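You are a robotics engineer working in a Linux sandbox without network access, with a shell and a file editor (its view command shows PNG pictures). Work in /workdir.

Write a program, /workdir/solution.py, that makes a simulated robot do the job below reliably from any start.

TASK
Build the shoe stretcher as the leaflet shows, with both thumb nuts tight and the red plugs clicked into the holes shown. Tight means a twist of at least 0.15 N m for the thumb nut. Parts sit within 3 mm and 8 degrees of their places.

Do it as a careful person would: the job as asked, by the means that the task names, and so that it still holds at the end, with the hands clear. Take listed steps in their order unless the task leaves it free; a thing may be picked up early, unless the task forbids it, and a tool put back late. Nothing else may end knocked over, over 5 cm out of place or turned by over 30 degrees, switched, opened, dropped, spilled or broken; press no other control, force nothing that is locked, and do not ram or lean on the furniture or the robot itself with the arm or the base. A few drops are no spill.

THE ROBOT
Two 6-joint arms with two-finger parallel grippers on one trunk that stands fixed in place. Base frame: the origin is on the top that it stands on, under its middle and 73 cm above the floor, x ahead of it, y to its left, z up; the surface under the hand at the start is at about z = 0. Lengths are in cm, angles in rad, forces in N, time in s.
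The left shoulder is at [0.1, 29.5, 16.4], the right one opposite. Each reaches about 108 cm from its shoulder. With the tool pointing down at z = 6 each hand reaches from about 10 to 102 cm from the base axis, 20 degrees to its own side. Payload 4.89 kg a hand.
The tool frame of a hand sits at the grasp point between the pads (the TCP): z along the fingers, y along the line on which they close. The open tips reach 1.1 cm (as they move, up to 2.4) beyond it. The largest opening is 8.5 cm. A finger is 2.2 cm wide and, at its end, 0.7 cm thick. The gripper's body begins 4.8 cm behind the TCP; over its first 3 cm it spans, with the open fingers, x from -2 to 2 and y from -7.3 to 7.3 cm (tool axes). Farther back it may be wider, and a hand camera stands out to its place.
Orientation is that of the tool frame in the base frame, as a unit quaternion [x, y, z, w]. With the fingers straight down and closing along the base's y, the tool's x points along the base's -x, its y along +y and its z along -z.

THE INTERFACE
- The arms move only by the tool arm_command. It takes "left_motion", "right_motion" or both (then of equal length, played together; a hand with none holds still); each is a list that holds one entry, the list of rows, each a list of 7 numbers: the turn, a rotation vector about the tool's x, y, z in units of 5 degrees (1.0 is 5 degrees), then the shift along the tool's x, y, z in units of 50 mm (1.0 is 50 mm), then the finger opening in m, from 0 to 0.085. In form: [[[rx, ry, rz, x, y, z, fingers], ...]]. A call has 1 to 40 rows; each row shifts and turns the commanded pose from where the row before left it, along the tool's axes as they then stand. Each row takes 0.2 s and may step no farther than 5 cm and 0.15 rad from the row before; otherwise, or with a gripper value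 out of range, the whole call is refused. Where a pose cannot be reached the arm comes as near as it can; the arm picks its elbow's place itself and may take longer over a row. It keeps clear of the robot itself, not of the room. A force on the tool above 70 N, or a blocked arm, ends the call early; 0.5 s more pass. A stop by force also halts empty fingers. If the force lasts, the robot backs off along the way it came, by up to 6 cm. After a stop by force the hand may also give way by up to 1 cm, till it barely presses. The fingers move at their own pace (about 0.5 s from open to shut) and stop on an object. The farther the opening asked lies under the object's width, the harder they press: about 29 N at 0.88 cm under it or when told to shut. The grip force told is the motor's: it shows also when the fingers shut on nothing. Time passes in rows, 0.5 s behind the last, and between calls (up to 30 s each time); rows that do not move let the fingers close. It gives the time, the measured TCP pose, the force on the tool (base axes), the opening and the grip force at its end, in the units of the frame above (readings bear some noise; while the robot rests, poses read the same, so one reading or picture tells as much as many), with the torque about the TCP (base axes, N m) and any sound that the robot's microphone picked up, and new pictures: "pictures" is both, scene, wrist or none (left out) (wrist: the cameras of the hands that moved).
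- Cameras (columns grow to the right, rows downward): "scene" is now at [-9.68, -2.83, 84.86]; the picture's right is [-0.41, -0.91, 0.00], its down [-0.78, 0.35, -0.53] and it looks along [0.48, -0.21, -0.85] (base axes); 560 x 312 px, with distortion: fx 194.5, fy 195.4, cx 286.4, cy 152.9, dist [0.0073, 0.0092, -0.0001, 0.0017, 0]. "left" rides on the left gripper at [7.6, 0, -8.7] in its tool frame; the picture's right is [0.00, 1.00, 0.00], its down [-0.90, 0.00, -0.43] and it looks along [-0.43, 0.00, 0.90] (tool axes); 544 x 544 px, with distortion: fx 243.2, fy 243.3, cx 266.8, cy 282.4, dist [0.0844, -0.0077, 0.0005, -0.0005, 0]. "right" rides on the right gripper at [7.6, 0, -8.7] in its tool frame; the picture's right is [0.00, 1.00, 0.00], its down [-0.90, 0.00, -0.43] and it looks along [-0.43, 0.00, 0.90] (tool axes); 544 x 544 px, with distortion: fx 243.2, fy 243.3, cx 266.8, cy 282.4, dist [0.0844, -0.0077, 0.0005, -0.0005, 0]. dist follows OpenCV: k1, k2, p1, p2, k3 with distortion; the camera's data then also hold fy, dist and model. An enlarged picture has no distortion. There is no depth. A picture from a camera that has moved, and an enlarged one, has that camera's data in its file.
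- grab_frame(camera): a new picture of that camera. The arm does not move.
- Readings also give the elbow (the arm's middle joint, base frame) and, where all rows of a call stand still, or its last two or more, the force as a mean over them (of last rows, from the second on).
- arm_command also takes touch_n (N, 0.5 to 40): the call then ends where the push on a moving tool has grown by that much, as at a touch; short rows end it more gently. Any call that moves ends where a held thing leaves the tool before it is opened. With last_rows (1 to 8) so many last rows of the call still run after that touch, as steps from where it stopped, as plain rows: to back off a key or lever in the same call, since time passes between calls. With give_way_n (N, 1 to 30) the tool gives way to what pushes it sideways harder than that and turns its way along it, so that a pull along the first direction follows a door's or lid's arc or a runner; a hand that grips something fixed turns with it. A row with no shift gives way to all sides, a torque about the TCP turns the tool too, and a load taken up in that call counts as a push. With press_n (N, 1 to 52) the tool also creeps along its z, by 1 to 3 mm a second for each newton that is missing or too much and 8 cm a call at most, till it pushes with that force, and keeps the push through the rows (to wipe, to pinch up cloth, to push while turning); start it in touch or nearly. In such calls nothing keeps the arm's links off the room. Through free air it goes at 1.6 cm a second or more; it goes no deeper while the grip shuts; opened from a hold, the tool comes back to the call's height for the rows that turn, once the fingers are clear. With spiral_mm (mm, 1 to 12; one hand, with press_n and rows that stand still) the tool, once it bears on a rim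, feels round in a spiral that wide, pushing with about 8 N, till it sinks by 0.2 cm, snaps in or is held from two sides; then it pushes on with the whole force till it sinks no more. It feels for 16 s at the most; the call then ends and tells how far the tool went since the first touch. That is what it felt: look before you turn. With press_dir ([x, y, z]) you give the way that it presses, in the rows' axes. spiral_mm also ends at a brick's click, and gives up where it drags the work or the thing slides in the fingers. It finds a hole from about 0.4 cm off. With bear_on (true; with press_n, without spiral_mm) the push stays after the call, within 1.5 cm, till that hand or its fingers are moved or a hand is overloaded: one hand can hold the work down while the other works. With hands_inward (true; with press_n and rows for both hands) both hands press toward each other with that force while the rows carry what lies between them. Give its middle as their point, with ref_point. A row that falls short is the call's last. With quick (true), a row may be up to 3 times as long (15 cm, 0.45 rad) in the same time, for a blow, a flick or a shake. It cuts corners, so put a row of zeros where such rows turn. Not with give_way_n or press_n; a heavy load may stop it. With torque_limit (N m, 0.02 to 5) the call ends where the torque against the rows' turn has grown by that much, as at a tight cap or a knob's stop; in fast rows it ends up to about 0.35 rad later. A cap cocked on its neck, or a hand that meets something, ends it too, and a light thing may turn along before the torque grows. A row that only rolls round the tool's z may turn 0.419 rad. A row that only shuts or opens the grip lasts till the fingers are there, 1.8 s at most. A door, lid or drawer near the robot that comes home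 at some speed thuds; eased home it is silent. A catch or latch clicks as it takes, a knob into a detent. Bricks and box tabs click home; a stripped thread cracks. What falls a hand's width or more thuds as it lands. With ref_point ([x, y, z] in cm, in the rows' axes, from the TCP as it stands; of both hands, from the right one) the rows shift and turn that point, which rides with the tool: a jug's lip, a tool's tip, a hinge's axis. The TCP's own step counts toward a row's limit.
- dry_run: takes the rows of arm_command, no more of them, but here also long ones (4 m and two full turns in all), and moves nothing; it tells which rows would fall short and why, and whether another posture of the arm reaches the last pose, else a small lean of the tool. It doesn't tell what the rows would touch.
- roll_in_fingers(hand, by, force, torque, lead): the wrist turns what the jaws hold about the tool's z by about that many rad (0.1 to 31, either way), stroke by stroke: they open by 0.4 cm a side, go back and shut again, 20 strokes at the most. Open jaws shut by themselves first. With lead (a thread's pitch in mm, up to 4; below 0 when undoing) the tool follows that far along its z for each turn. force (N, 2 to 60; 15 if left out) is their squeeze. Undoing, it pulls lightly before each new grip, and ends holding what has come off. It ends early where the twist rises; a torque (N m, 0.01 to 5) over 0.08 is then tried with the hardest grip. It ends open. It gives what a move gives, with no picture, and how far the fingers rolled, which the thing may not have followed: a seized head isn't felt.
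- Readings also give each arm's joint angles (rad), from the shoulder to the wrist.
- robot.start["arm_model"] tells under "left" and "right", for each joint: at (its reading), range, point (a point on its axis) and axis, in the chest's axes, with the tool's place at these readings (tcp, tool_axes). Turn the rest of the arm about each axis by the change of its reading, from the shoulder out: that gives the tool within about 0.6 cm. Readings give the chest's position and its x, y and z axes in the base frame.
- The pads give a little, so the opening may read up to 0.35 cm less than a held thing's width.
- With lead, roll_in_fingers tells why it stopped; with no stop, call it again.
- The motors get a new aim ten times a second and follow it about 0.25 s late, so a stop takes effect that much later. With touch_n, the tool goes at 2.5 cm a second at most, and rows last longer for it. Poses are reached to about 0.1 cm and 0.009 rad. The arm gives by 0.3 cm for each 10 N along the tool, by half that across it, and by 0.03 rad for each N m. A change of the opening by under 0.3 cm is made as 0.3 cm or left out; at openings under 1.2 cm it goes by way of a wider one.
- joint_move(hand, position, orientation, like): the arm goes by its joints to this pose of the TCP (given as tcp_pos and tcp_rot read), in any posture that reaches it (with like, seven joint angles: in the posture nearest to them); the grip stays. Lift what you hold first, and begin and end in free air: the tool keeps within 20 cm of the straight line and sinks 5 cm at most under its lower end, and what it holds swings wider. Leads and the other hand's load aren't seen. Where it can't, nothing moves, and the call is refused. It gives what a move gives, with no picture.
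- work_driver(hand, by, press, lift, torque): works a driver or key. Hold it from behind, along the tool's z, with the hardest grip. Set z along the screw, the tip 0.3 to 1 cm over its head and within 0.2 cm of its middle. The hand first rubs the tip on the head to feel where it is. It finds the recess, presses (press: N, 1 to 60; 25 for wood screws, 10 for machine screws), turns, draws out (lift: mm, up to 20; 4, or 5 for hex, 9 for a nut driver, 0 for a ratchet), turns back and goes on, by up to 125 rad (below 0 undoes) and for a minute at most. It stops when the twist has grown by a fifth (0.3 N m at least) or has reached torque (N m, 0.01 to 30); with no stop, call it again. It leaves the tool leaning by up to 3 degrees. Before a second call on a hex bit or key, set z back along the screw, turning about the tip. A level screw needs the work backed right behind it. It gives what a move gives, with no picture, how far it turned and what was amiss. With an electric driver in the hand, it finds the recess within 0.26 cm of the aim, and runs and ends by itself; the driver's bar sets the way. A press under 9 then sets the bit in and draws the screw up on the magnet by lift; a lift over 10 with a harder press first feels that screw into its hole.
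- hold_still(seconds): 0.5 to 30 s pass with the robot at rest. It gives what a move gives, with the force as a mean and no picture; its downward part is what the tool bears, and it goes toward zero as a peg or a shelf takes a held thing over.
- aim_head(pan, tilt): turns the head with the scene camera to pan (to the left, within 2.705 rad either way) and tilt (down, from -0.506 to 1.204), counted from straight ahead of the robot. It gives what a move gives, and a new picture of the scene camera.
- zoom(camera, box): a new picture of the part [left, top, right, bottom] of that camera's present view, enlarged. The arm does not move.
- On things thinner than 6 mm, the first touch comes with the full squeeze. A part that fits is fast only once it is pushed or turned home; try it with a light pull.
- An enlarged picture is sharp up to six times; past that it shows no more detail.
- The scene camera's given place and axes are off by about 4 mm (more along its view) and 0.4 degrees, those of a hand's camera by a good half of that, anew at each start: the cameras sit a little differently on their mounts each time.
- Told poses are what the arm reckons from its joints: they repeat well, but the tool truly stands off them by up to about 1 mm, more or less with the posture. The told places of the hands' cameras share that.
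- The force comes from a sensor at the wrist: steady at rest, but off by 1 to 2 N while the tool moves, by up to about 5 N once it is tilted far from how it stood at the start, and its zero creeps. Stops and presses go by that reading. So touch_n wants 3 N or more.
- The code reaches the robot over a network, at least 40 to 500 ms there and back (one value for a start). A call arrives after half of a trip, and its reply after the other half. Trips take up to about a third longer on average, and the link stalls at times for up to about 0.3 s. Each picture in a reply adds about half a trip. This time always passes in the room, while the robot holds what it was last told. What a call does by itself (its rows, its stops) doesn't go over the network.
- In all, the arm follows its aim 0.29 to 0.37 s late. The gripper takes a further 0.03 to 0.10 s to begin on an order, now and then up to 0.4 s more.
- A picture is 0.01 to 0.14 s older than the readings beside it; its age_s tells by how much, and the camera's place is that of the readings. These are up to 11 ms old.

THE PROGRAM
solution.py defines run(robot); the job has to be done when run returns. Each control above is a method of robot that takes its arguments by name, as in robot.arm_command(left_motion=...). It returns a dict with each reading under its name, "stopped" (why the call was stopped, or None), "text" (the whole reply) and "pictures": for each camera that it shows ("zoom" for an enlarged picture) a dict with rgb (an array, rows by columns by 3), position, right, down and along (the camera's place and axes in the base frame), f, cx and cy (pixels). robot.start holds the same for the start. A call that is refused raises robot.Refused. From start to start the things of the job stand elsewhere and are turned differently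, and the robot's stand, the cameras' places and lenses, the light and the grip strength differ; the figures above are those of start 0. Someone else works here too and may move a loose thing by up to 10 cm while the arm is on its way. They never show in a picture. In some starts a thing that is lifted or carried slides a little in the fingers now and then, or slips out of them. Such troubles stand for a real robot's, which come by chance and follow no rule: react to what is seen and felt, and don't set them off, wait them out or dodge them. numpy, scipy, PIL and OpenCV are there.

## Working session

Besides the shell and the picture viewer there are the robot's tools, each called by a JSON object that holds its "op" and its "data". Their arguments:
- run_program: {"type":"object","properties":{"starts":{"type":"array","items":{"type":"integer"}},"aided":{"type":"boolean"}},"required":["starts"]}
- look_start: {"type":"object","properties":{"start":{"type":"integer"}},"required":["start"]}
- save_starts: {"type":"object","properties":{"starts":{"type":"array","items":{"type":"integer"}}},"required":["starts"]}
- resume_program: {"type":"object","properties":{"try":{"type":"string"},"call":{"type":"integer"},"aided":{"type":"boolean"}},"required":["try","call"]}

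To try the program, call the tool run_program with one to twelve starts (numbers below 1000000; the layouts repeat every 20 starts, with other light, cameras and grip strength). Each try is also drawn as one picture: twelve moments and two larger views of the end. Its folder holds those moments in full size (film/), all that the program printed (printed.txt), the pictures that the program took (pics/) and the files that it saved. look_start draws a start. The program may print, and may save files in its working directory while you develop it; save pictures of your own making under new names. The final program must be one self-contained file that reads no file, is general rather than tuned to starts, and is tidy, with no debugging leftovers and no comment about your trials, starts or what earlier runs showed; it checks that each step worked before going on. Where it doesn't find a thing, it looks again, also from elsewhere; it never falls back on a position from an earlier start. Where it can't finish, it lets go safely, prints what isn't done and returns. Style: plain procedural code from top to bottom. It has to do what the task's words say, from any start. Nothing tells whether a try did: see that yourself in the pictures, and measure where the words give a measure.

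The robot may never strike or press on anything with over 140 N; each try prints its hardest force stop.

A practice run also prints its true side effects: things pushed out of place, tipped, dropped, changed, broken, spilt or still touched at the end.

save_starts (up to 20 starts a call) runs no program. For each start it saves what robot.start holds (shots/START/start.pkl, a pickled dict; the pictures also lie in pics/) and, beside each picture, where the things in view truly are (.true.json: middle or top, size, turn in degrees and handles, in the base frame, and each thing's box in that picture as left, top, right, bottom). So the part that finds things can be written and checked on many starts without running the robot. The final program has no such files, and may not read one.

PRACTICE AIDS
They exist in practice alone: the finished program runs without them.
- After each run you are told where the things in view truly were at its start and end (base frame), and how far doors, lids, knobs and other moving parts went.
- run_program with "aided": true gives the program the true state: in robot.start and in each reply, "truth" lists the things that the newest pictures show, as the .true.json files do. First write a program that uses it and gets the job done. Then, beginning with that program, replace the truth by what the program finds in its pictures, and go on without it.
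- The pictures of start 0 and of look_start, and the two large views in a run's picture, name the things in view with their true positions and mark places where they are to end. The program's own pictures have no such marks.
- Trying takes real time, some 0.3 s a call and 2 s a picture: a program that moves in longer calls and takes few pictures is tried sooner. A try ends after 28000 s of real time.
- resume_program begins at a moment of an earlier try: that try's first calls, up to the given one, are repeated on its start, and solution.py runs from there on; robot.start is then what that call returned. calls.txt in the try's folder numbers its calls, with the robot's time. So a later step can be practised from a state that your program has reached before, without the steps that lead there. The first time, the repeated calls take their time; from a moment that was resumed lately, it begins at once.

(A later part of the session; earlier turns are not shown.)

View /workdir/runs/002_start1/pics/000_scene.png

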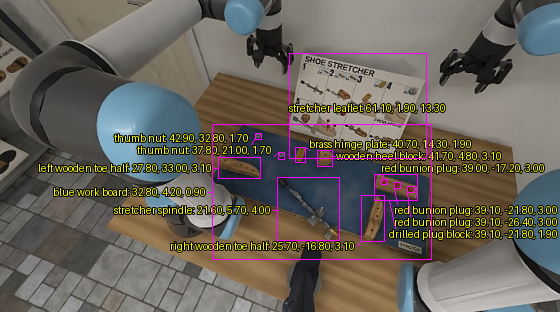

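```bash
cd /workdir; python3 -c "
import json,pickle
for s in range(20):
    d=pickle.load(open(f'shots/{s}/start.pkl','rb'))
    th={}
    print('=====',s,d['left_tcp_pos'],d['right_tcp_pos'],d['head pan, tilt'],[ (k,v['rgb'].shape,v['f']) for k,v in d['pictures'].items()], d['pictures']['scene']['position'], d['chest position'])
    t=json.load(open(f'shots/{s}/pics/000_scene.true.json'))
    for x in t['things']:
        print('  ',x['name'],x['centre'],x['size'],x['yaw'],x['tilt'],x['foot_top_z'],{k:v for k,v in x.items() if k not in ('name','centre','size','yaw','tilt','foot_top_z','box')})
" | head -330; python3 -c "import cv2,scipy,numpy,PIL;print(cv2.__version__,scipy.__version__,numpy.__version__,PIL.__version__)"; python3 -c "import matplotlib"; python3 -c "import torch"; which gcc g++
```

```text
===== 0 [55.96, 3.81, 33.46] [47.42, -46.33, 31.99] [-0.421, 1.018] [('scene', (312, 560, 3), 194.5), ('right', (544, 544, 3), 243.2), ('left', (544, 544, 3), 243.2)] [-9.68 -2.83 84.86] [0.01, -0.01, 16.38]
   stretcher spindle [26.6, -12.7, 4.0] [27.4, 6.2, 5.9] -176.0 0 [1.0, 6.9] {}
   left wooden toe half [29.8, 15.9, 3.1] [15.6, 3.9, 4.2] -86.0 0 [1.0, 5.2] {}
   right wooden toe half [20.2, -22.7, 3.1] [15.6, 3.9, 4.2] 169.0 0 [1.0, 5.2] {}
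   brass hinge plate [42.5, -3.0, 1.9] [2.8, 6.6, 0.3] -90.0 0 [1.7, 2.0] {}
   wooden heel block [45.3, -14.3, 3.1] [5.2, 5.2, 4.1] 77.0 0 [1.0, 5.1] {}
   thumb nut [35.0, 0.1, 1.7] [2.3, 2.3, 1.4] -29.0 0 [1.0, 2.4] {}
   thumb nut [37.4, 18.6, 1.7] [2.3, 2.3, 1.4] 167.0 0 [1.0, 2.4] {}
   red bunion plug [40.5, -34.4, 3.0] [1.7, 1.7, 2.2] -90.0 0 [1.9, 4.1] {}
   red bunion plug [40.5, -39.0, 3.0] [1.7, 1.7, 2.2] -90.0 0 [1.9, 4.1] {}
   red bunion plug [40.5, -43.6, 3.0] [1.7, 1.7, 2.2] -90.0 0 [1.9, 4.1] {}
   drilled plug block [40.5, -39.0, 1.9] [14.0, 5.0, 1.8] -90.0 0 [1.0, 2.8] {}
   stretcher leaflet [60.9, -19.4, 13.3] [42.0, 19.3, 26.5] -91.0 0 [0.0, 26.5] {}
   blue work board [34.5, -13.0, 0.9] [76.0, 30.0, 1.7] -90.0 0 [0.0, 1.7] {}
===== 1 [52.37, 29.43, 29.52] [58.46, -25.8, 33.7] [0.34, 1.016] [('scene', (312, 560, 3), 253.6), ('right', (544, 544, 3), 243.2), ('left', (544, 544, 3), 243.2)] [-9.46  2.32 84.87] [-0.0, 0.01, 16.41]
   stretcher spindle [21.6, 5.7, 4.0] [27.4, 6.2, 5.9] -116.0 0 [1.0, 6.9] {}
   left wooden toe half [27.8, 33.0, 3.1] [15.6, 3.9, 4.2] -85.0 0 [1.0, 5.2] {}
   right wooden toe half [25.7, -16.8, 3.1] [15.6, 3.9, 4.2] -7.0 0 [1.0, 5.2] {}
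   brass hinge plate [40.7, 14.3, 1.9] [2.8, 6.6, 0.3] -89.0 0 [1.7, 2.0] {}
   wooden heel block [41.7, 4.8, 3.1] [5.2, 5.2, 4.1] 104.0 0 [1.0, 5.1] {}
   thumb nut [37.8, 21.0, 1.7] [2.3, 2.3, 1.4] -22.0 0 [1.0, 2.4] {}
   thumb nut [42.9, 32.8, 1.7] [2.3, 2.3, 1.4] 161.0 0 [1.0, 2.4] {}
   red bunion plug [39.0, -17.2, 3.0] [1.7, 1.7, 2.2] -89.0 0 [1.9, 4.1] {}
   red bunion plug [39.1, -21.8, 3.0] [1.7, 1.7, 2.2] -89.0 0 [1.9, 4.1] {}
   red bunion plug [39.1, -26.4, 3.0] [1.7, 1.7, 2.2] -89.0 0 [1.9, 4.1] {}
   stretcher leaflet [61.1, 1.9, 13.3] [42.0, 19.3, 26.5] -89.0 0 [0.0, 26.5] {}
   drilled plug block [39.1, -21.8, 1.9] [14.0, 5.0, 1.8] -89.0 0 [1.0, 2.8] {}
   blue work board [32.8, 4.2, 0.9] [76.0, 30.0, 1.7] -89.0 0 [0.0, 1.7] {}
===== 2 [55.46, -8.96, 26.4] [48.35, -57.3, 25.85] [-0.211, 1.147] [('scene', (312, 560, 3), 208.5), ('right', (544, 544, 3), 243.2), ('left', (544, 544, 3), 243.2)] [-10.1   -1.27  84.01] [-0.01, -0.01, 16.39]
   stretcher spindle [18.3, -11.7, 4.0] [27.4, 6.2, 5.9] 135.0 0 [1.0, 6.9] {}
   left wooden toe half [24.8, 15.9, 3.1] [15.6, 3.9, 4.2] -86.0 0 [1.0, 5.2] {}
   right wooden toe half [22.2, -35.1, 3.1] [15.6, 3.9, 4.2] -141.0 0 [1.0, 5.2] {}
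   brass hinge plate [37.5, -3.0, 1.9] [2.8, 6.6, 0.3] -90.0 0 [1.7, 2.0] {}
   wooden heel block [35.3, -20.1, 3.1] [5.2, 5.2, 4.1] -5.0 0 [1.0, 5.1] {}
   thumb nut [34.2, 2.1, 1.7] [2.3, 2.3, 1.4] -69.0 0 [1.0, 2.4] {}
   thumb nut [15.0, 14.4, 1.7] [2.3, 2.3, 1.4] -25.0 0 [1.0, 2.4] {}
   red bunion plug [35.5, -34.4, 3.0] [1.7, 1.7, 2.2] -90.0 0 [1.9, 4.1] {}
   red bunion plug [35.5, -39.0, 3.0] [1.7, 1.7, 2.2] -90.0 0 [1.9, 4.1] {}
   red bunion plug [35.5, -43.6, 3.0] [1.7, 1.7, 2.2] -90.0 0 [1.9, 4.1] {}
   stretcher leaflet [55.8, -14.7, 13.3] [42.0, 19.3, 26.5] -90.0 0 [0.0, 26.5] {}
   drilled plug block [35.5, -39.0, 1.9] [14.0, 5.0, 1.8] -90.0 0 [1.0, 2.8] {}
   blue work board [29.5, -13.0, 0.9] [76.0, 30.0, 1.7] -90.0 0 [0.0, 1.7] {}
===== 3 [54.11, 14.84, 27.12] [49.74, -37.16, 35.67] [-0.161, 1.166] [('scene', (312, 560, 3), 193.3), ('right', (544, 544, 3), 243.2), ('left', (544, 544, 3), 243.2)] [-10.18  -0.94  83.9 ] [-0.01, -0.01, 16.4]
   stretcher spindle [20.4, -2.4, 4.0] [27.4, 6.2, 5.9] 138.0 0 [1.0, 6.9] {}
   left wooden toe half [29.8, 25.9, 3.1] [15.6, 3.9, 4.2] -86.0 0 [1.0, 5.2] {}
   right wooden toe half [27.0, -20.1, 3.1] [15.6, 3.9, 4.2] 171.0 0 [1.0, 5.2] {}
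   brass hinge plate [42.5, 7.0, 1.9] [2.8, 6.6, 0.3] -90.0 0 [1.7, 2.0] {}
   wooden heel block [45.3, -0.4, 3.1] [5.2, 5.2, 4.1] -12.0 0 [1.0, 5.1] {}
   thumb nut [32.4, 13.0, 1.7] [2.3, 2.3, 1.4] -70.0 0 [1.0, 2.4] {}
   thumb nut [37.2, 19.7, 1.7] [2.3, 2.3, 1.4] -157.0 0 [1.0, 2.4] {}
   red bunion plug [40.5, -24.4, 3.0] [1.7, 1.7, 2.2] -90.0 0 [1.9, 4.1] {}
   red bunion plug [40.5, -29.0, 3.0] [1.7, 1.7, 2.2] -90.0 0 [1.9, 4.1] {}
   red bunion plug [40.5, -33.6, 3.0] [1.7, 1.7, 2.2] -90.0 0 [1.9, 4.1] {}
   stretcher leaflet [61.1, 6.7, 13.3] [42.0, 19.3, 26.5] -90.0 0 [0.0, 26.5] {}
   drilled plug block [40.5, -29.0, 1.9] [14.0, 5.0, 1.8] -90.0 0 [1.0, 2.8] {}
   blue work board [34.5, -3.0, 0.9] [76.0, 30.0, 1.7] -90.0 0 [0.0, 1.7] {}
===== 4 [55.97, 3.5, 35.52] [50.28, -50.91, 33.14] [-0.232, 1.066] [('scene', (312, 560, 3), 218.8), ('right', (544, 544, 3), 243.2), ('left', (544, 544, 3), 243.2)] [-9.58 -1.52 84.51] [-0.01, -0.01, 16.41]
   stretcher spindle [29.0, -5.5, 4.0] [27.4, 6.2, 5.9] -90.0 0 [1.0, 6.9] {}
   left wooden toe half [29.8, 20.9, 3.1] [15.6, 3.9, 4.2] -86.0 0 [1.0, 5.2] {}
   right wooden toe half [31.2, -45.7, 3.1] [15.6, 3.9, 4.2] -66.0 0 [1.0, 5.2] {}
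   brass hinge plate [42.5, 2.0, 1.9] [2.8, 6.6, 0.3] -90.0 0 [1.7, 2.0] {}
   wooden heel block [43.4, -14.6, 3.1] [5.2, 5.2, 4.1] -63.0 0 [1.0, 5.1] {}
   thumb nut [35.1, -5.2, 1.7] [2.3, 2.3, 1.4] -165.0 0 [1.0, 2.4] {}
   thumb nut [36.2, 26.4, 1.7] [2.3, 2.3, 1.4] -54.0 0 [1.0, 2.4] {}
   red bunion plug [40.5, -29.4, 3.0] [1.7, 1.7, 2.2] -90.0 0 [1.9, 4.1] {}
   red bunion plug [40.5, -34.0, 3.0] [1.7, 1.7, 2.2] -90.0 0 [1.9, 4.1] {}
   red bunion plug [40.5, -38.6, 3.0] [1.7, 1.7, 2.2] -90.0 0 [1.9, 4.1] {}
   stretcher leaflet [60.5, -8.0, 13.3] [42.0, 19.3, 26.5] -90.0 0 [0.0, 26.5] {}
   drilled plug block [40.5, -34.0, 1.9] [14.0, 5.0, 1.8] -90.0 0 [1.0, 2.8] {}
   blue work board [34.5, -8.0, 0.9] [76.0, 30.0, 1.7] -90.0 0 [0.0, 1.7] {}
===== 5 [56.1, 0.77, 31.08] [44.72, -45.62, 27.84] [-0.065, 1.082] [('scene', (312, 560, 3), 258.4), ('right', (544, 544, 3), 243.2), ('left', (544, 544, 3), 243.2)] [-9.52 -0.43 84.42] [-0.0, 0.02, 16.41]
   stretcher spindle [26.7, -5.1, 4.0] [27.4, 6.2, 5.9] -93.0 0 [1.0, 6.9] {}
   left wooden toe half [28.9, 21.2, 3.1] [15.6, 3.9, 4.2] -89.0 0 [1.0, 5.2] {}
   right wooden toe half [26.1, -28.5, 3.1] [15.6, 3.9, 4.2] -81.0 0 [1.0, 5.2] {}
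   brass hinge plate [40.6, 1.7, 1.9] [2.8, 6.6, 0.3] -93.0 0 [1.7, 2.0] {}
   wooden heel block [41.6, -16.7, 3.1] [5.2, 5.2, 4.1] -63.0 0 [1.0, 5.1] {}
   thumb nut [36.6, -6.0, 1.7] [2.3, 2.3, 1.4] 90.0 0 [1.0, 2.4] {}
   thumb nut [34.0, 24.1, 1.7] [2.3, 2.3, 1.4] 85.0 0 [1.0, 2.4] {}
   red bunion plug [37.0, -29.5, 3.0] [1.7, 1.7, 2.2] -93.0 0 [1.9, 4.1] {}
   red bunion plug [36.8, -34.1, 3.0] [1.7, 1.7, 2.2] -93.0 0 [1.9, 4.1] {}
   red bunion plug [36.5, -38.7, 3.0] [1.7, 1.7, 2.2] -93.0 0 [1.9, 4.1] {}
   stretcher leaflet [61.4, -6.9, 13.3] [42.0, 19.3, 26.5] -91.0 0 [0.0, 26.5] {}
   drilled plug block [36.8, -34.1, 1.9] [14.0, 5.0, 1.8] -93.0 0 [1.0, 2.8] {}
   blue work board [32.1, -7.9, 0.9] [76.0, 30.0, 1.7] -93.0 0 [0.0, 1.7] {}
===== 6 [51.42, 22.46, 25.54] [58.01, -28.71, 35.19] [0.267, 1.178] [('scene', (312, 560, 3), 242.0), ('right', (544, 544, 3), 243.2), ('left', (544, 544, 3), 243.2)] [-10.4    1.53  83.82] [0.0, -0.0, 16.39]
   stretcher spindle [23.6, 4.9, 4.0] [27.4, 6.2, 5.9] -89.0 0 [1.0, 6.9] {}
   left wooden toe half [24.2, 31.3, 3.1] [15.6, 3.9, 4.2] -85.0 0 [1.0, 5.2] {}
   right wooden toe half [20.9, -19.8, 3.1] [15.6, 3.9, 4.2] 78.0 0 [1.0, 5.2] {}
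   brass hinge plate [37.0, 12.6, 1.9] [2.8, 6.6, 0.3] -89.0 0 [1.7, 2.0] {}
   wooden heel block [39.8, 4.6, 3.1] [5.2, 5.2, 4.1] -73.0 0 [1.0, 5.1] {}
   thumb nut [33.7, 7.0, 1.7] [2.3, 2.3, 1.4] 128.0 0 [1.0, 2.4] {}
   thumb nut [31.9, 26.3, 1.7] [2.3, 2.3, 1.4] -4.0 0 [1.0, 2.4] {}
   red bunion plug [35.3, -18.8, 3.0] [1.7, 1.7, 2.2] -89.0 0 [1.9, 4.1] {}
   red bunion plug [35.4, -23.4, 3.0] [1.7, 1.7, 2.2] -89.0 0 [1.9, 4.1] {}
   red bunion plug [35.4, -28.0, 3.0] [1.7, 1.7, 2.2] -89.0 0 [1.9, 4.1] {}
   stretcher leaflet [55.5, 2.0, 13.3] [42.0, 19.3, 26.5] -90.0 0 [0.0, 26.5] {}
   blue work board [29.1, 2.5, 0.9] [76.0, 30.0, 1.7] -89.0 0 [0.0, 1.7] {}
   drilled plug block [35.4, -23.4, 1.9] [14.0, 5.0, 1.8] -89.0 0 [1.0, 2.8] {}
===== 7 [63.67, 7.14, 30.31] [45.73, -46.17, 32.53] [-0.131, 1.094] [('scene', (312, 560, 3), 239.3), ('right', (544, 544, 3), 243.2), ('left', (544, 544, 3), 243.2)] [-9.64 -0.84 84.35] [-0.0, -0.01, 16.39]
   stretcher spindle [27.5, -8.7, 4.0] [27.4, 6.2, 5.9] -109.0 0 [1.0, 6.9] {}
   left wooden toe half [29.8, 20.9, 3.1] [15.6, 3.9, 4.2] -86.0 0 [1.0, 5.2] {}
   right wooden toe half [28.8, -38.8, 3.1] [15.6, 3.9, 4.2] -145.0 0 [1.0, 5.2] {}
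   brass hinge plate [42.5, 2.0, 1.9] [2.8, 6.6, 0.3] -90.0 0 [1.7, 2.0] {}
   wooden heel block [41.6, -5.8, 3.1] [5.2, 5.2, 4.1] 151.0 0 [1.0, 5.1] {}
   thumb nut [38.6, 9.2, 1.7] [2.3, 2.3, 1.4] -136.0 0 [1.0, 2.4] {}
   thumb nut [45.8, 16.5, 1.7] [2.3, 2.3, 1.4] 17.0 0 [1.0, 2.4] {}
   red bunion plug [40.5, -29.4, 3.0] [1.7, 1.7, 2.2] -90.0 0 [1.9, 4.1] {}
   red bunion plug [40.5, -34.0, 3.0] [1.7, 1.7, 2.2] -90.0 0 [1.9, 4.1] {}
   red bunion plug [40.5, -38.6, 3.0] [1.7, 1.7, 2.2] -90.0 0 [1.9, 4.1] {}
   stretcher leaflet [61.0, -3.9, 13.3] [42.0, 19.3, 26.5] -91.0 0 [0.0, 26.5] {}
   drilled plug block [40.5, -34.0, 1.9] [14.0, 5.0, 1.8] -90.0 0 [1.0, 2.8] {}
   blue work board [34.5, -8.0, 0.9] [76.0, 30.0, 1.7] -90.0 0 [0.0, 1.7] {}
===== 8 [58.03, 23.58, 26.69] [65.27, -34.99, 32.31] [0.033, 1.094] [('scene', (312, 560, 3), 218.7), ('right', (544, 544, 3), 243.2), ('left', (544, 544, 3), 243.2)] [-9.59  0.22 84.34] [-0.0, -0.01, 16.39]
   stretcher spindle [29.0, -0.5, 4.0] [27.4, 6.2, 5.9] -90.0 0 [1.0, 6.9] {}
   left wooden toe half [29.8, 25.9, 3.1] [15.6, 3.9, 4.2] -86.0 0 [1.0, 5.2] {}
   right wooden toe half [24.4, -26.9, 3.1] [15.6, 3.9, 4.2] -105.0 0 [1.0, 5.2] {}
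   brass hinge plate [42.5, 7.0, 1.9] [2.8, 6.6, 0.3] -90.0 0 [1.7, 2.0] {}
   wooden heel block [41.0, -1.8, 3.1] [5.2, 5.2, 4.1] -18.0 0 [1.0, 5.1] {}
   thumb nut [37.2, 16.6, 1.7] [2.3, 2.3, 1.4] -124.0 0 [1.0, 2.4] {}
   thumb nut [45.3, 30.0, 1.7] [2.3, 2.3, 1.4] 101.0 0 [1.0, 2.4] {}
   stretcher leaflet [61.6, -5.2, 13.3] [42.0, 19.3, 26.5] -89.0 0 [0.0, 26.5] {}
   drilled plug block [40.5, -29.0, 1.9] [14.0, 5.0, 1.8] -90.0 0 [1.0, 2.8] {}
   blue work board [34.5, -3.0, 0.9] [76.0, 30.0, 1.7] -90.0 0 [0.0, 1.7] {}
===== 9 [54.06, 14.81, 26.86] [52.32, -32.1, 33.36] [0.009, 1.136] [('scene', (312, 560, 3), 254.3), ('right', (544, 544, 3), 243.2), ('left', (544, 544, 3), 243.2)] [-9.890e+00  5.000e-02  8.408e+01] [-0.0, -0.0, 16.39]
   stretcher spindle [20.0, 0.7, 4.0] [27.4, 6.2, 5.9] 144.0 0 [1.0, 6.9] {}
   left wooden toe half [29.0, 26.4, 3.1] [15.6, 3.9, 4.2] -87.0 0 [1.0, 5.2] {}
   right wooden toe half [17.4, -15.9, 3.1] [15.6, 3.9, 4.2] -177.0 0 [1.0, 5.2] {}
   brass hinge plate [41.2, 7.2, 1.9] [2.8, 6.6, 0.3] -91.0 0 [1.7, 2.0] {}
   wooden heel block [41.7, -2.7, 3.1] [5.2, 5.2, 4.1] -151.0 0 [1.0, 5.1] {}
   thumb nut [39.4, 17.3, 1.7] [2.3, 2.3, 1.4] -91.0 0 [1.0, 2.4] {}
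   thumb nut [45.0, 23.4, 1.7] [2.3, 2.3, 1.4] 119.0 0 [1.0, 2.4] {}
   red bunion plug [38.4, -24.1, 3.0] [1.7, 1.7, 2.2] -91.0 0 [1.9, 4.1] {}
   red bunion plug [38.2, -28.7, 3.0] [1.7, 1.7, 2.2] -91.0 0 [1.9, 4.1] {}
   red bunion plug [38.1, -33.3, 3.0] [1.7, 1.7, 2.2] -91.0 0 [1.9, 4.1] {}
   stretcher leaflet [60.5, -3.0, 13.3] [42.0, 19.3, 26.5] -90.0 0 [0.0, 26.5] {}
   drilled plug block [38.2, -28.7, 1.9] [14.0, 5.0, 1.8] -91.0 0 [1.0, 2.8] {}
   blue work board [32.9, -2.6, 0.9] [76.0, 30.0, 1.7] -91.0 0 [0.0, 1.7] {}
===== 10 [52.19, 20.55, 35.09] [57.41, -34.91, 33.11] [0.18, 1.133] [('scene', (312, 560, 3), 265.0), ('right', (544, 544, 3), 243.2), ('left', (544, 544, 3), 243.2)] [-9.96  1.1  84.1 ] [-0.01, 0.01, 16.41]
   stretcher spindle [26.6, -0.6, 4.0] [27.4, 6.2, 5.9] 25.0 0 [1.0, 6.9] {}
   left wooden toe half [29.8, 35.9, 3.1] [15.6, 3.9, 4.2] -86.0 0 [1.0, 5.2] {}
   right wooden toe half [29.3, -23.7, 3.1] [15.6, 3.9, 4.2] -113.0 0 [1.0, 5.2] {}
   brass hinge plate [42.5, 17.0, 1.9] [2.8, 6.6, 0.3] -90.0 0 [1.7, 2.0] {}
   wooden heel block [45.5, -1.0, 3.1] [5.2, 5.2, 4.1] -123.0 0 [1.0, 5.1] {}
   thumb nut [30.8, 14.8, 1.7] [2.3, 2.3, 1.4] 123.0 0 [1.0, 2.4] {}
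   thumb nut [22.8, 23.9, 1.7] [2.3, 2.3, 1.4] -34.0 0 [1.0, 2.4] {}
   red bunion plug [40.5, -14.4, 3.0] [1.7, 1.7, 2.2] -90.0 0 [1.9, 4.1] {}
   red bunion plug [40.5, -19.0, 3.0] [1.7, 1.7, 2.2] -90.0 0 [1.9, 4.1] {}
   red bunion plug [40.5, -23.6, 3.0] [1.7, 1.7, 2.2] -90.0 0 [1.9, 4.1] {}
   stretcher leaflet [61.7, 5.2, 13.3] [42.0, 19.3, 26.5] -90.0 0 [0.0, 26.5] {}
   drilled plug block [40.5, -19.0, 1.9] [14.0, 5.0, 1.8] -90.0 0 [1.0, 2.8] {}
   blue work board [34.5, 7.0, 0.9] [76.0, 30.0, 1.7] -90.0 0 [0.0, 1.7] {}
===== 11 [54.54, 13.12, 31.57] [63.95, -35.49, 31.75] [0.04, 1.112] [('scene', (312, 560, 3), 198.2), ('right', (544, 544, 3), 243.2), ('left', (544, 544, 3), 243.2)] [-9.72  0.25 84.24] [-0.0, 0.01, 16.41]
   stretcher spindle [28.6, 1.5, 4.0] [27.4, 6.2, 5.9] -90.0 0 [1.0, 6.9] {}
   left wooden toe half [29.2, 27.9, 3.1] [15.6, 3.9, 4.2] -86.0 0 [1.0, 5.2] {}
   right wooden toe half [26.8, -28.6, 3.1] [15.6, 3.9, 4.2] -60.0 0 [1.0, 5.2] {}
   brass hinge plate [42.0, 9.1, 1.9] [2.8, 6.6, 0.3] -90.0 0 [1.7, 2.0] {}
   wooden heel block [39.9, -2.3, 3.1] [5.2, 5.2, 4.1] -33.0 0 [1.0, 5.1] {}
   thumb nut [35.5, 12.6, 1.7] [2.3, 2.3, 1.4] -3.0 0 [1.0, 2.4] {}
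   thumb nut [19.4, 28.2, 1.7] [2.3, 2.3, 1.4] -118.0 0 [1.0, 2.4] {}
   stretcher leaflet [60.5, -3.0, 13.3] [42.0, 19.3, 26.5] -90.0 0 [0.0, 26.5] {}
   drilled plug block [40.3, -26.9, 1.9] [14.0, 5.0, 1.8] -90.0 0 [1.0, 2.8] {}
   blue work board [34.1, -1.0, 0.9] [76.0, 30.0, 1.7] -90.0 0 [0.0, 1.7] {}
===== 12 [56.13, 1.44, 30.27] [58.38, -40.67, 31.25] [0.279, 1.197] [('scene', (312, 560, 3), 196.4), ('right', (544, 544, 3), 243.2), ('left', (544, 544, 3), 243.2)] [-10.57   1.56  83.72] [0.01, -0.0, 16.4]
   stretcher spindle [27.3, -11.6, 4.0] [27.4, 6.2, 5.9] 87.0 0 [1.0, 6.9] {}
   left wooden toe half [29.8, 25.9, 3.1] [15.6, 3.9, 4.2] -86.0 0 [1.0, 5.2] {}
   right wooden toe half [29.5, -35.2, 3.1] [15.6, 3.9, 4.2] -84.0 0 [1.0, 5.2] {}
   brass hinge plate [42.5, 7.0, 1.9] [2.8, 6.6, 0.3] -90.0 0 [1.7, 2.0] {}
   wooden heel block [45.1, -2.3, 3.1] [5.2, 5.2, 4.1] -73.0 0 [1.0, 5.1] {}
   thumb nut [35.5, -2.2, 1.7] [2.3, 2.3, 1.4] -67.0 0 [1.0, 2.4] {}
   thumb nut [45.8, 30.0, 1.7] [2.3, 2.3, 1.4] -165.0 0 [1.0, 2.4] {}
   red bunion plug [40.5, -24.4, 3.0] [1.7, 1.7, 2.2] -90.0 0 [1.9, 4.1] {}
   red bunion plug [40.5, -29.0, 3.0] [1.7, 1.7, 2.2] -90.0 0 [1.9, 4.1] {}
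   red bunion plug [40.5, -33.6, 3.0] [1.7, 1.7, 2.2] -90.0 0 [1.9, 4.1] {}
   stretcher leaflet [60.5, -3.0, 13.3] [42.0, 19.3, 26.5] -90.0 0 [0.0, 26.5] {}
   drilled plug block [40.5, -29.0, 1.9] [14.0, 5.0, 1.8] -90.0 0 [1.0, 2.8] {}
   blue work board [34.5, -3.0, 0.9] [76.0, 30.0, 1.7] -90.0 0 [0.0, 1.7] {}
===== 13 [66.25, 39.61, 28.2] [62.77, -23.59, 26.96] [0.072, 1.049] [('scene', (312, 560, 3), 188.1), ('right', (544, 544, 3), 243.2), ('left', (544, 544, 3), 243.2)] [-9.3   0.48 84.64] [-0.0, 0.0, 16.4]
   stretcher spindle [20.7, 2.1, 4.0] [27.4, 6.2, 5.9] 138.0 0 [1.0, 6.9] {}
   left wooden toe half [28.6, 37.0, 3.1] [15.6, 3.9, 4.2] -87.0 0 [1.0, 5.2] {}
   right wooden toe half [30.1, -22.5, 3.1] [15.6, 3.9, 4.2] -76.0 0 [1.0, 5.2] {}
   brass hinge plate [41.1, 18.0, 1.9] [2.8, 6.6, 0.3] -91.0 0 [1.7, 2.0] {}
   wooden heel block [43.3, 5.5, 3.1] [5.2, 5.2, 4.1] 65.0 0 [1.0, 5.1] {}
   thumb nut [45.2, 41.6, 1.7] [2.3, 2.3, 1.4] -116.0 0 [1.0, 2.4] {}
   stretcher leaflet [60.1, 5.4, 13.3] [42.0, 19.3, 26.5] -88.0 0 [0.0, 26.5] {}
   drilled plug block [38.6, -18.0, 1.9] [14.0, 5.0, 1.8] -91.0 0 [1.0, 2.8] {}
===== 14 [46.6, -9.12, 30.88] [51.31, -28.17, 27.18] [-0.052, 1.077] [('scene', (312, 560, 3), 202.6), ('right', (544, 544, 3), 243.2), ('left', (544, 544, 3), 243.2)] [-9.48 -0.34 84.46] [0.01, -0.0, 16.38]
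   stretcher spindle [24.0, -10.5, 4.0] [27.4, 6.2, 5.9] -90.0 0 [1.0, 6.9] {}
   left wooden toe half [24.8, 15.9, 3.1] [15.6, 3.9, 4.2] -86.0 0 [1.0, 5.2] {}
   right wooden toe half [20.4, -37.8, 3.1] [15.6, 3.9, 4.2] 73.0 0 [1.0, 5.2] {}
   brass hinge plate [37.5, -3.0, 1.9] [2.8, 6.6, 0.3] -90.0 0 [1.7, 2.0] {}
   wooden heel block [35.8, -26.0, 3.1] [5.2, 5.2, 4.1] 103.0 0 [1.0, 5.1] {}
   thumb nut [31.6, -15.9, 1.7] [2.3, 2.3, 1.4] -44.0 0 [1.0, 2.4] {}
   thumb nut [37.7, 10.5, 1.7] [2.3, 2.3, 1.4] 52.0 0 [1.0, 2.4] {}
   red bunion plug [35.5, -34.4, 3.0] [1.7, 1.7, 2.2] -90.0 0 [1.9, 4.1] {}
   red bunion plug [35.5, -39.0, 3.0] [1.7, 1.7, 2.2] -90.0 0 [1.9, 4.1] {}
   red bunion plug [35.5, -43.6, 3.0] [1.7, 1.7, 2.2] -90.0 0 [1.9, 4.1] {}
   stretcher leaflet [55.8, -15.0, 13.3] [42.0, 19.3, 26.5] -90.0 0 [0.0, 26.5] {}
   drilled plug block [35.5, -39.0, 1.9] [14.0, 5.0, 1.8] -90.0 0 [1.0, 2.8] {}
   blue work board [29.5, -13.0, 0.9] [76.0, 30.0, 1.7] -90.0 0 [0.0, 1.7] {}
===== 15 [68.42, 37.19, 27.1] [55.02, -22.62, 26.02] [0.038, 1.136] [('scene', (312, 560, 3), 228.9), ('right', (544, 544, 3), 243.2), ('left', (544, 544, 3), 243.2)] [-9.9   0.23 84.08] [-0.01, 0.0, 16.39]
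   stretcher spindle [29.0, 9.5, 4.0] [27.4, 6.2, 5.9] -90.0 0 [1.0, 6.9] {}
   left wooden toe half [29.8, 35.9, 3.1] [15.6, 3.9, 4.2] -86.0 0 [1.0, 5.2] {}
   right wooden toe half [17.6, -12.9, 2.9] [15.6, 3.9, 4.2] -149.0 8 [-0.2, 6.0] {}
   brass hinge plate [42.5, 17.0, 1.9] [2.8, 6.6, 0.3] -90.0 0 [1.7, 2.0] {}
   wooden heel block [43.5, 3.4, 3.1] [5.2, 5.2, 4.1] -165.0 0 [1.0, 5.1] {}
   thumb nut [37.4, -7.4, 1.7] [2.3, 2.3, 1.4] 180.0 0 [1.0, 2.4] {}
   thumb nut [22.0, 17.3, 1.7] [2.3, 2.3, 1.4] 32.0 0 [1.0, 2.4] {}
   red bunion plug [40.5, -14.4, 3.0] [1.7, 1.7, 2.2] -90.0 0 [1.9, 4.1] {}
   red bunion plug [40.5, -19.0, 3.0] [1.7, 1.7, 2.2] -90.0 0 [1.9, 4.1] {}
   red bunion plug [40.5, -23.6, 3.0] [1.7, 1.7, 2.2] -90.0 0 [1.9, 4.1] {}
   drilled plug block [40.5, -19.0, 1.9] [14.0, 5.0, 1.8] -90.0 0 [1.0, 2.8] {}
   stretcher leaflet [61.3, 0.2, 13.3] [42.0, 19.3, 26.5] -91.0 0 [0.0, 26.5] {}
   blue work board [34.5, 7.0, 0.9] [76.0, 30.0, 1.7] -90.0 0 [0.0, 1.7] {}
===== 16 [55.0, 11.35, 33.73] [57.72, -49.39, 35.93] [-0.223, 1.126] [('scene', (312, 560, 3), 199.3), ('right', (544, 544, 3), 243.2), ('left', (544, 544, 3), 243.2)] [-9.96 -1.37 84.14] [-0.02, -0.02, 16.41]
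   stretcher spindle [23.8, -2.4, 4.0] [27.4, 6.2, 5.9] 71.0 0 [1.0, 6.9] {}
   left wooden toe half [29.8, 25.9, 3.1] [15.6, 3.9, 4.2] -86.0 0 [1.0, 5.2] {}
   right wooden toe half [28.4, -34.6, 3.1] [15.6, 3.9, 4.2] -120.0 0 [1.0, 5.2] {}
   brass hinge plate [42.5, 7.0, 1.9] [2.8, 6.6, 0.3] -90.0 0 [1.7, 2.0] {}
   wooden heel block [45.6, -0.7, 3.1] [5.2, 5.2, 4.1] -53.0 0 [1.0, 5.1] {}
   thumb nut [36.1, 4.3, 1.7] [2.3, 2.3, 1.4] 92.0 0 [1.0, 2.4] {}
   thumb nut [44.7, 26.0, 1.7] [2.3, 2.3, 1.4] -89.0 0 [1.0, 2.4] {}
   red bunion plug [40.5, -24.4, 3.0] [1.7, 1.7, 2.2] -90.0 0 [1.9, 4.1] {}
   red bunion plug [40.5, -29.0, 3.0] [1.7, 1.7, 2.2] -90.0 0 [1.9, 4.1] {}
   red bunion plug [40.5, -33.6, 3.0] [1.7, 1.7, 2.2] -90.0 0 [1.9, 4.1] {}
   stretcher leaflet [61.2, -3.5, 13.3] [42.0, 19.3, 26.5] -89.0 0 [0.0, 26.5] {}
   blue work board [34.5, -3.0, 0.9] [76.0, 30.0, 1.7] -90.0 0 [0.0, 1.7] {}
   drilled plug block [40.5, -29.0, 1.9] [14.0, 5.0, 1.8] -90.0 0 [1.0, 2.8] {}
===== 17 [56.01, 3.54, 36.47] [55.1, -49.61, 30.75] [0.045, 1.098] [('scene', (312, 560, 3), 228.5), ('right', (544, 544, 3), 243.2), ('left', (544, 544, 3), 243.2)] [-9.62  0.28 84.32] [0.02, -0.01, 16.38]
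   stretcher spindle [22.6, -14.9, 4.0] [27.4, 6.2, 5.9] 95.0 0 [1.0, 6.9] {}
   left wooden toe half [29.8, 35.9, 3.1] [15.6, 3.9, 4.2] -86.0 0 [1.0, 5.2] {}
   right wooden toe half [31.8, -14.0, 3.1] [15.6, 3.9, 4.2] 80.0 0 [1.0, 5.2] {}
   brass hinge plate [42.5, 17.0, 1.9] [2.8, 6.6, 0.3] -90.0 0 [1.7, 2.0] {}
   wooden heel block [43.6, -1.2, 3.1] [5.2, 5.2, 4.1] -30.0 0 [1.0, 5.1] {}
   thumb nut [34.9, -1.3, 1.7] [2.3, 2.3, 1.4] 180.0 0 [1.0, 2.4] {}
   thumb nut [18.2, 23.2, 1.0] [2.3, 2.3, 1.4] 129.0 44 [-0.6, 2.5] {}
   red bunion plug [40.5, -14.4, 3.0] [1.7, 1.7, 2.2] -90.0 0 [1.9, 4.1] {}
   red bunion plug [40.5, -19.0, 3.0] [1.7, 1.7, 2.2] -90.0 0 [1.9, 4.1] {}
   red bunion plug [40.5, -23.6, 3.0] [1.7, 1.7, 2.2] -90.0 0 [1.9, 4.1] {}
   stretcher leaflet [60.7, 2.9, 13.3] [42.0, 19.3, 26.5] -89.0 0 [0.0, 26.5] {}
   blue work board [34.5, 7.0, 0.9] [76.0, 30.0, 1.7] -90.0 0 [0.0, 1.7] {}
   drilled plug block [40.5, -19.0, 1.9] [14.0, 5.0, 1.8] -90.0 0 [1.0, 2.8] {}
===== 18 [60.38, 28.08, 29.94] [53.32, -17.5, 28.22] [0.197, 1.15] [('scene', (312, 560, 3), 203.7), ('right', (544, 544, 3), 243.2), ('left', (544, 544, 3), 243.2)] [-10.11   1.18  83.99] [0.02, 0.01, 16.4]
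   stretcher spindle [22.7, 8.2, 4.0] [27.4, 6.2, 5.9] 179.0 0 [1.0, 6.9] {}
   left wooden toe half [29.6, 36.0, 3.1] [15.6, 3.9, 4.2] -87.0 0 [1.0, 5.2] {}
   right wooden toe half [26.5, -13.4, 3.1] [15.6, 3.9, 4.2] 159.0 0 [1.0, 5.2] {}
   brass hinge plate [41.9, 16.8, 1.9] [2.8, 6.6, 0.3] -91.0 0 [1.7, 2.0] {}
   wooden heel block [41.5, 10.0, 3.1] [5.2, 5.2, 4.1] 90.0 0 [1.0, 5.1] {}
   thumb nut [33.7, 18.8, 1.7] [2.3, 2.3, 1.4] -112.0 0 [1.0, 2.4] {}
   thumb nut [22.5, 24.0, 1.7] [2.3, 2.3, 1.4] 170.0 0 [1.0, 2.4] {}
   red bunion plug [39.2, -14.5, 3.0] [1.7, 1.7, 2.2] -91.0 0 [1.9, 4.1] {}
   red bunion plug [39.1, -19.1, 3.0] [1.7, 1.7, 2.2] -91.0 0 [1.9, 4.1] {}
   red bunion plug [39.0, -23.7, 3.0] [1.7, 1.7, 2.2] -91.0 0 [1.9, 4.1] {}
   drilled plug block [39.1, -19.1, 1.9] [14.0, 5.0, 1.8] -91.0 0 [1.0, 2.8] {}
   stretcher leaflet [60.5, 7.0, 13.3] [42.0, 19.3, 26.5] -90.0 0 [0.0, 26.5] {}
   blue work board [33.7, 7.0, 0.9] [76.0, 30.0, 1.7] -91.0 0 [0.0, 1.7] {}
===== 19 [54.44, 13.52, 34.71] [51.03, -30.52, 34.19] [0.471, 1.201] [('scene', (312, 560, 3), 199.3), ('right', (544, 544, 3), 243.2), ('left', (544, 544, 3), 243.2)] [-10.98   2.56  83.7 ] [0.01, 0.0, 16.4]
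   stretcher spindle [23.6, 4.4, 4.0] [27.4, 6.2, 5.9] 117.0 0 [1.0, 6.9] {}
   left wooden toe half [29.8, 30.9, 3.1] [15.6, 3.9, 4.2] -86.0 0 [1.0, 5.2] {}
   right wooden toe half [21.9, -22.7, 3.1] [15.6, 3.9, 4.2] -22.0 0 [1.0, 5.2] {}
   brass hinge plate [42.5, 12.0, 1.9] [2.8, 6.6, 0.3] -90.0 0 [1.7, 2.0] {}
   wooden heel block [45.2, -7.2, 3.1] [5.2, 5.2, 4.1] -15.0 0 [1.0, 5.1] {}
   thumb nut [40.1, -0.2, 1.7] [2.3, 2.3, 1.4] 56.0 0 [1.0, 2.4] {}
   thumb nut [42.9, 32.5, 1.7] [2.3, 2.3, 1.4] 92.0 0 [1.0, 2.4] {}
   red bunion plug [40.5, -19.4, 3.0] [1.7, 1.7, 2.2] -90.0 0 [1.9, 4.1] {}
   red bunion plug [40.5, -24.0, 3.0] [1.7, 1.7, 2.2] -90.0 0 [1.9, 4.1] {}
   red bunion plug [40.5, -28.6, 3.0] [1.7, 1.7, 2.2] -90.0 0 [1.9, 4.1] {}
   stretcher leaflet [60.5, 2.0, 13.3] [42.0, 19.3, 26.5] -90.0 0 [0.0, 26.5] {}
   drilled plug block [40.5, -24.0, 1.9] [14.0, 5.0, 1.8] -90.0 0 [1.0, 2.8] {}
   blue work board [34.5, 2.0, 0.9] [76.0, 30.0, 1.7] -90.0 0 [0.0, 1.7] {}
4.12.0 1.16.1 2.3.5 12.3.0Traceback (most recent call last):
  File "<string>", line 1, in <module>
    import matplotlib
ModuleNotFoundError: No module named 'matplotlib'
Traceback (most recent call last):
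  File "<string>", line 1, in <module>
    import torch
ModuleNotFoundError: No module named 'torch'
which: no gcc in (/usr/local/sbin:/usr/local/bin:/usr/sbin:/usr/bin:/sbin:/bin)
which: no g++ in (/usr/local/sbin:/usr/local/bin:/usr/sbin:/usr/bin:/sbin:/bin)
```

```bash
cd /workdir; mkdir -p tmp; python3 -c "
from PIL import Image
for b in range(2):
    W=Image.new('RGB',(560*3,312*4))
    for i in range(10):
        s=b*10+i
        im=Image.open(f'shots/{s}/pics/000_scene.png')
        W.paste(im,((i%3)*560,(i//3)*312))
    W.save(f'tmp/scenes{b}.png')
"
```

```text
(no output)
```

View /workdir/tmp/scenes0.png

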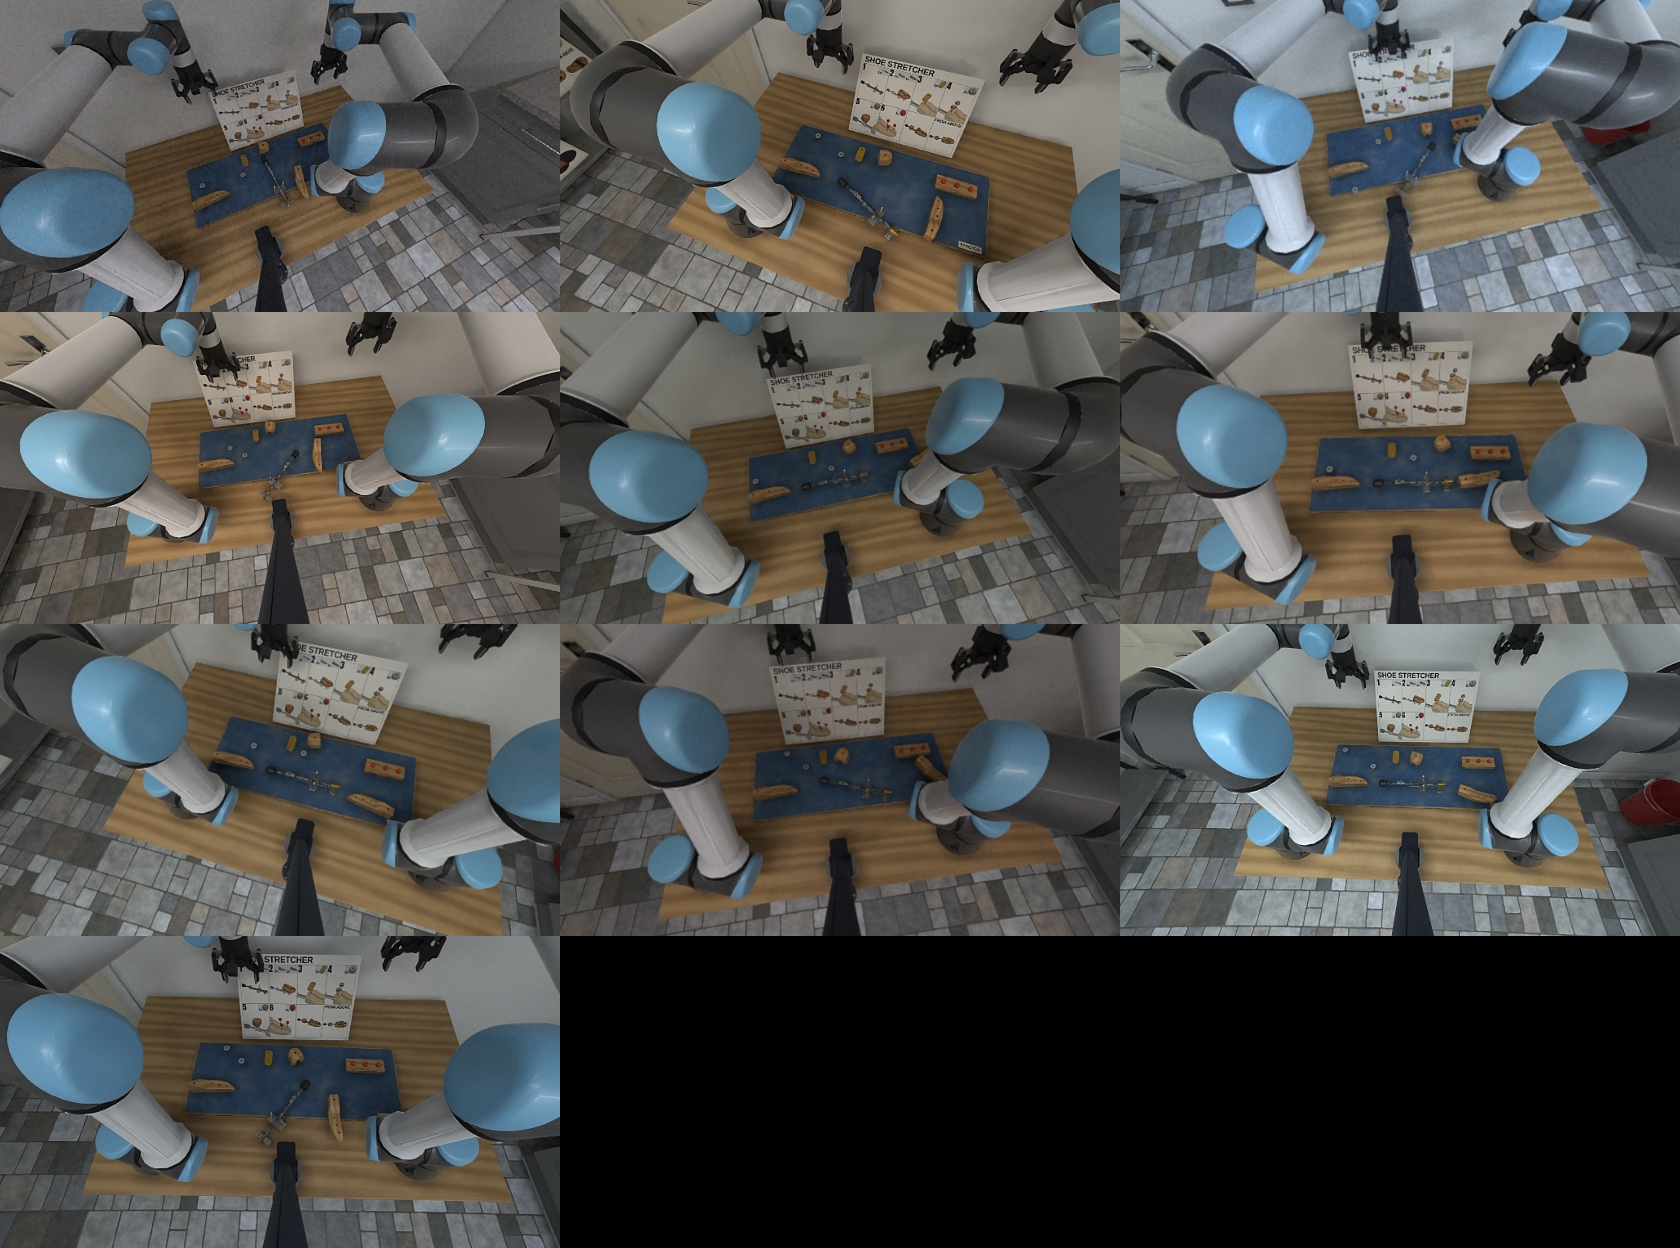

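```bash
cd /workdir; mkdir -p dev; cat > dev/base.py <<'EOF'
import numpy as np, cv2, pickle, time
from scipy.spatial.transform import Rotation as Rot

def rz(a):
    c,s=np.cos(a),np.sin(a); return np.array([[c,-s,0],[s,c,0],[0,0,1.]])
def ry(a):
    c,s=np.cos(a),np.sin(a); return np.array([[c,0,s],[0,1,0],[-s,0,c]])
def rx(a):
    c,s=np.cos(a),np.sin(a); return np.array([[1,0,0],[0,c,-s],[0,s,c]])
DOWN=np.diag([-1.,1,-1])
class S: pass
def pose(r,h):
    return np.array(r[h+'_tcp_pos'],float), Rot.from_quat(r[h+'_tcp_rot']).as_matrix()
def rows_to(p0,R0,p1,R1,g,step=4.0,astep=0.13):
    rv=Rot.from_matrix(R0.T@R1).as_rotvec()
    n=max(1,int(np.ceil(max(np.linalg.norm(p1-p0)/step,np.linalg.norm(rv)/astep))))
    rows=[];R=R0
    for i in range(n):
        d=R.T@((p1-p0)/n)
        rows.append([*(rv/n/np.radians(5)),*(d/5),g])
        R=R@Rot.from_rotvec(rv/n).as_matrix()
    return [[float(x) for x in r] for r in rows]
def go(robot,h,p,R,g=0.085,**kw):
    p0,R0=pose(S.r,h)
    rows=rows_to(p0,R0,np.array(p,float),R,g)
    for i in range(0,len(rows),40):
        S.r=robot.arm_command(**{h+'_motion':[rows[i:i+40]]},**kw)
    p1,R1=pose(S.r,h)
    print('go',h,np.round(p,2),'->',p1,np.round(np.degrees(Rot.from_matrix(R1.T@R).as_rotvec()),2),S.r['stopped'],S.r['t'],S.r[h+'_joint angles'])
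    return S.r
def save(name,pic):
    pickle.dump(pic,open(name+'.pkl','wb'))
    cv2.imwrite(name+'.png',pic['rgb'][:,:,::-1])
EOF
cat dev/base.py > solution.py; cat >> solution.py <<'EOF'
def run(robot):
    S.r=robot.start
    T={t['name']:t for t in robot.start['truth']} if isinstance(robot.start['truth'],list) else None
    print(robot.start['truth'])
    L=np.array(T['stretcher leaflet']['centre'])
    r=robot.zoom(camera='scene',box=[240,30,340,130]); print(r['text']); print({k:(v if k!='rgb' else v.shape) for k,v in r['pictures']['zoom'].items()})
    # camera looks at the leaflet from the front
    R=rz(np.pi)@DOWN
    R=ry(-np.radians(70))@R
    p,R0=pose(S.r,'right')
    go(robot,'right',[40,-20,40],DOWN)
    print(robot.dry_run(right_motion=[rows_to(*pose(S.r,'right'),np.array([40,-20,40.]),rz(-3.1)@DOWN,0.085)])['text'])
    print(robot.dry_run(right_motion=[rows_to(*pose(S.r,'right'),np.array([40,-20,40.]),rz(3.1)@DOWN,0.085)])['text'])
    R=ry(-np.radians(15))@DOWN
    go(robot,'left',[50,35,35],DOWN)
    r=go(robot,'right',[45,L[1],32],R,pictures='wrist')
    print(r['text'])
    save('w0',r['pictures']['right'])
    for i,b in enumerate([[100,100,440,440],[100,100,280,280],[260,100,440,280],[100,230,280,410],[260,230,440,410]]):
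        z=robot.zoom(camera='right',box=b); save(f'z{i}',z['pictures']['zoom'])
        print(z['t'] if 't' in z else None,{k:(v if k!='rgb' else v.shape) for k,v in z['pictures']['zoom'].items()})
EOF
```

```text
(no output)
```

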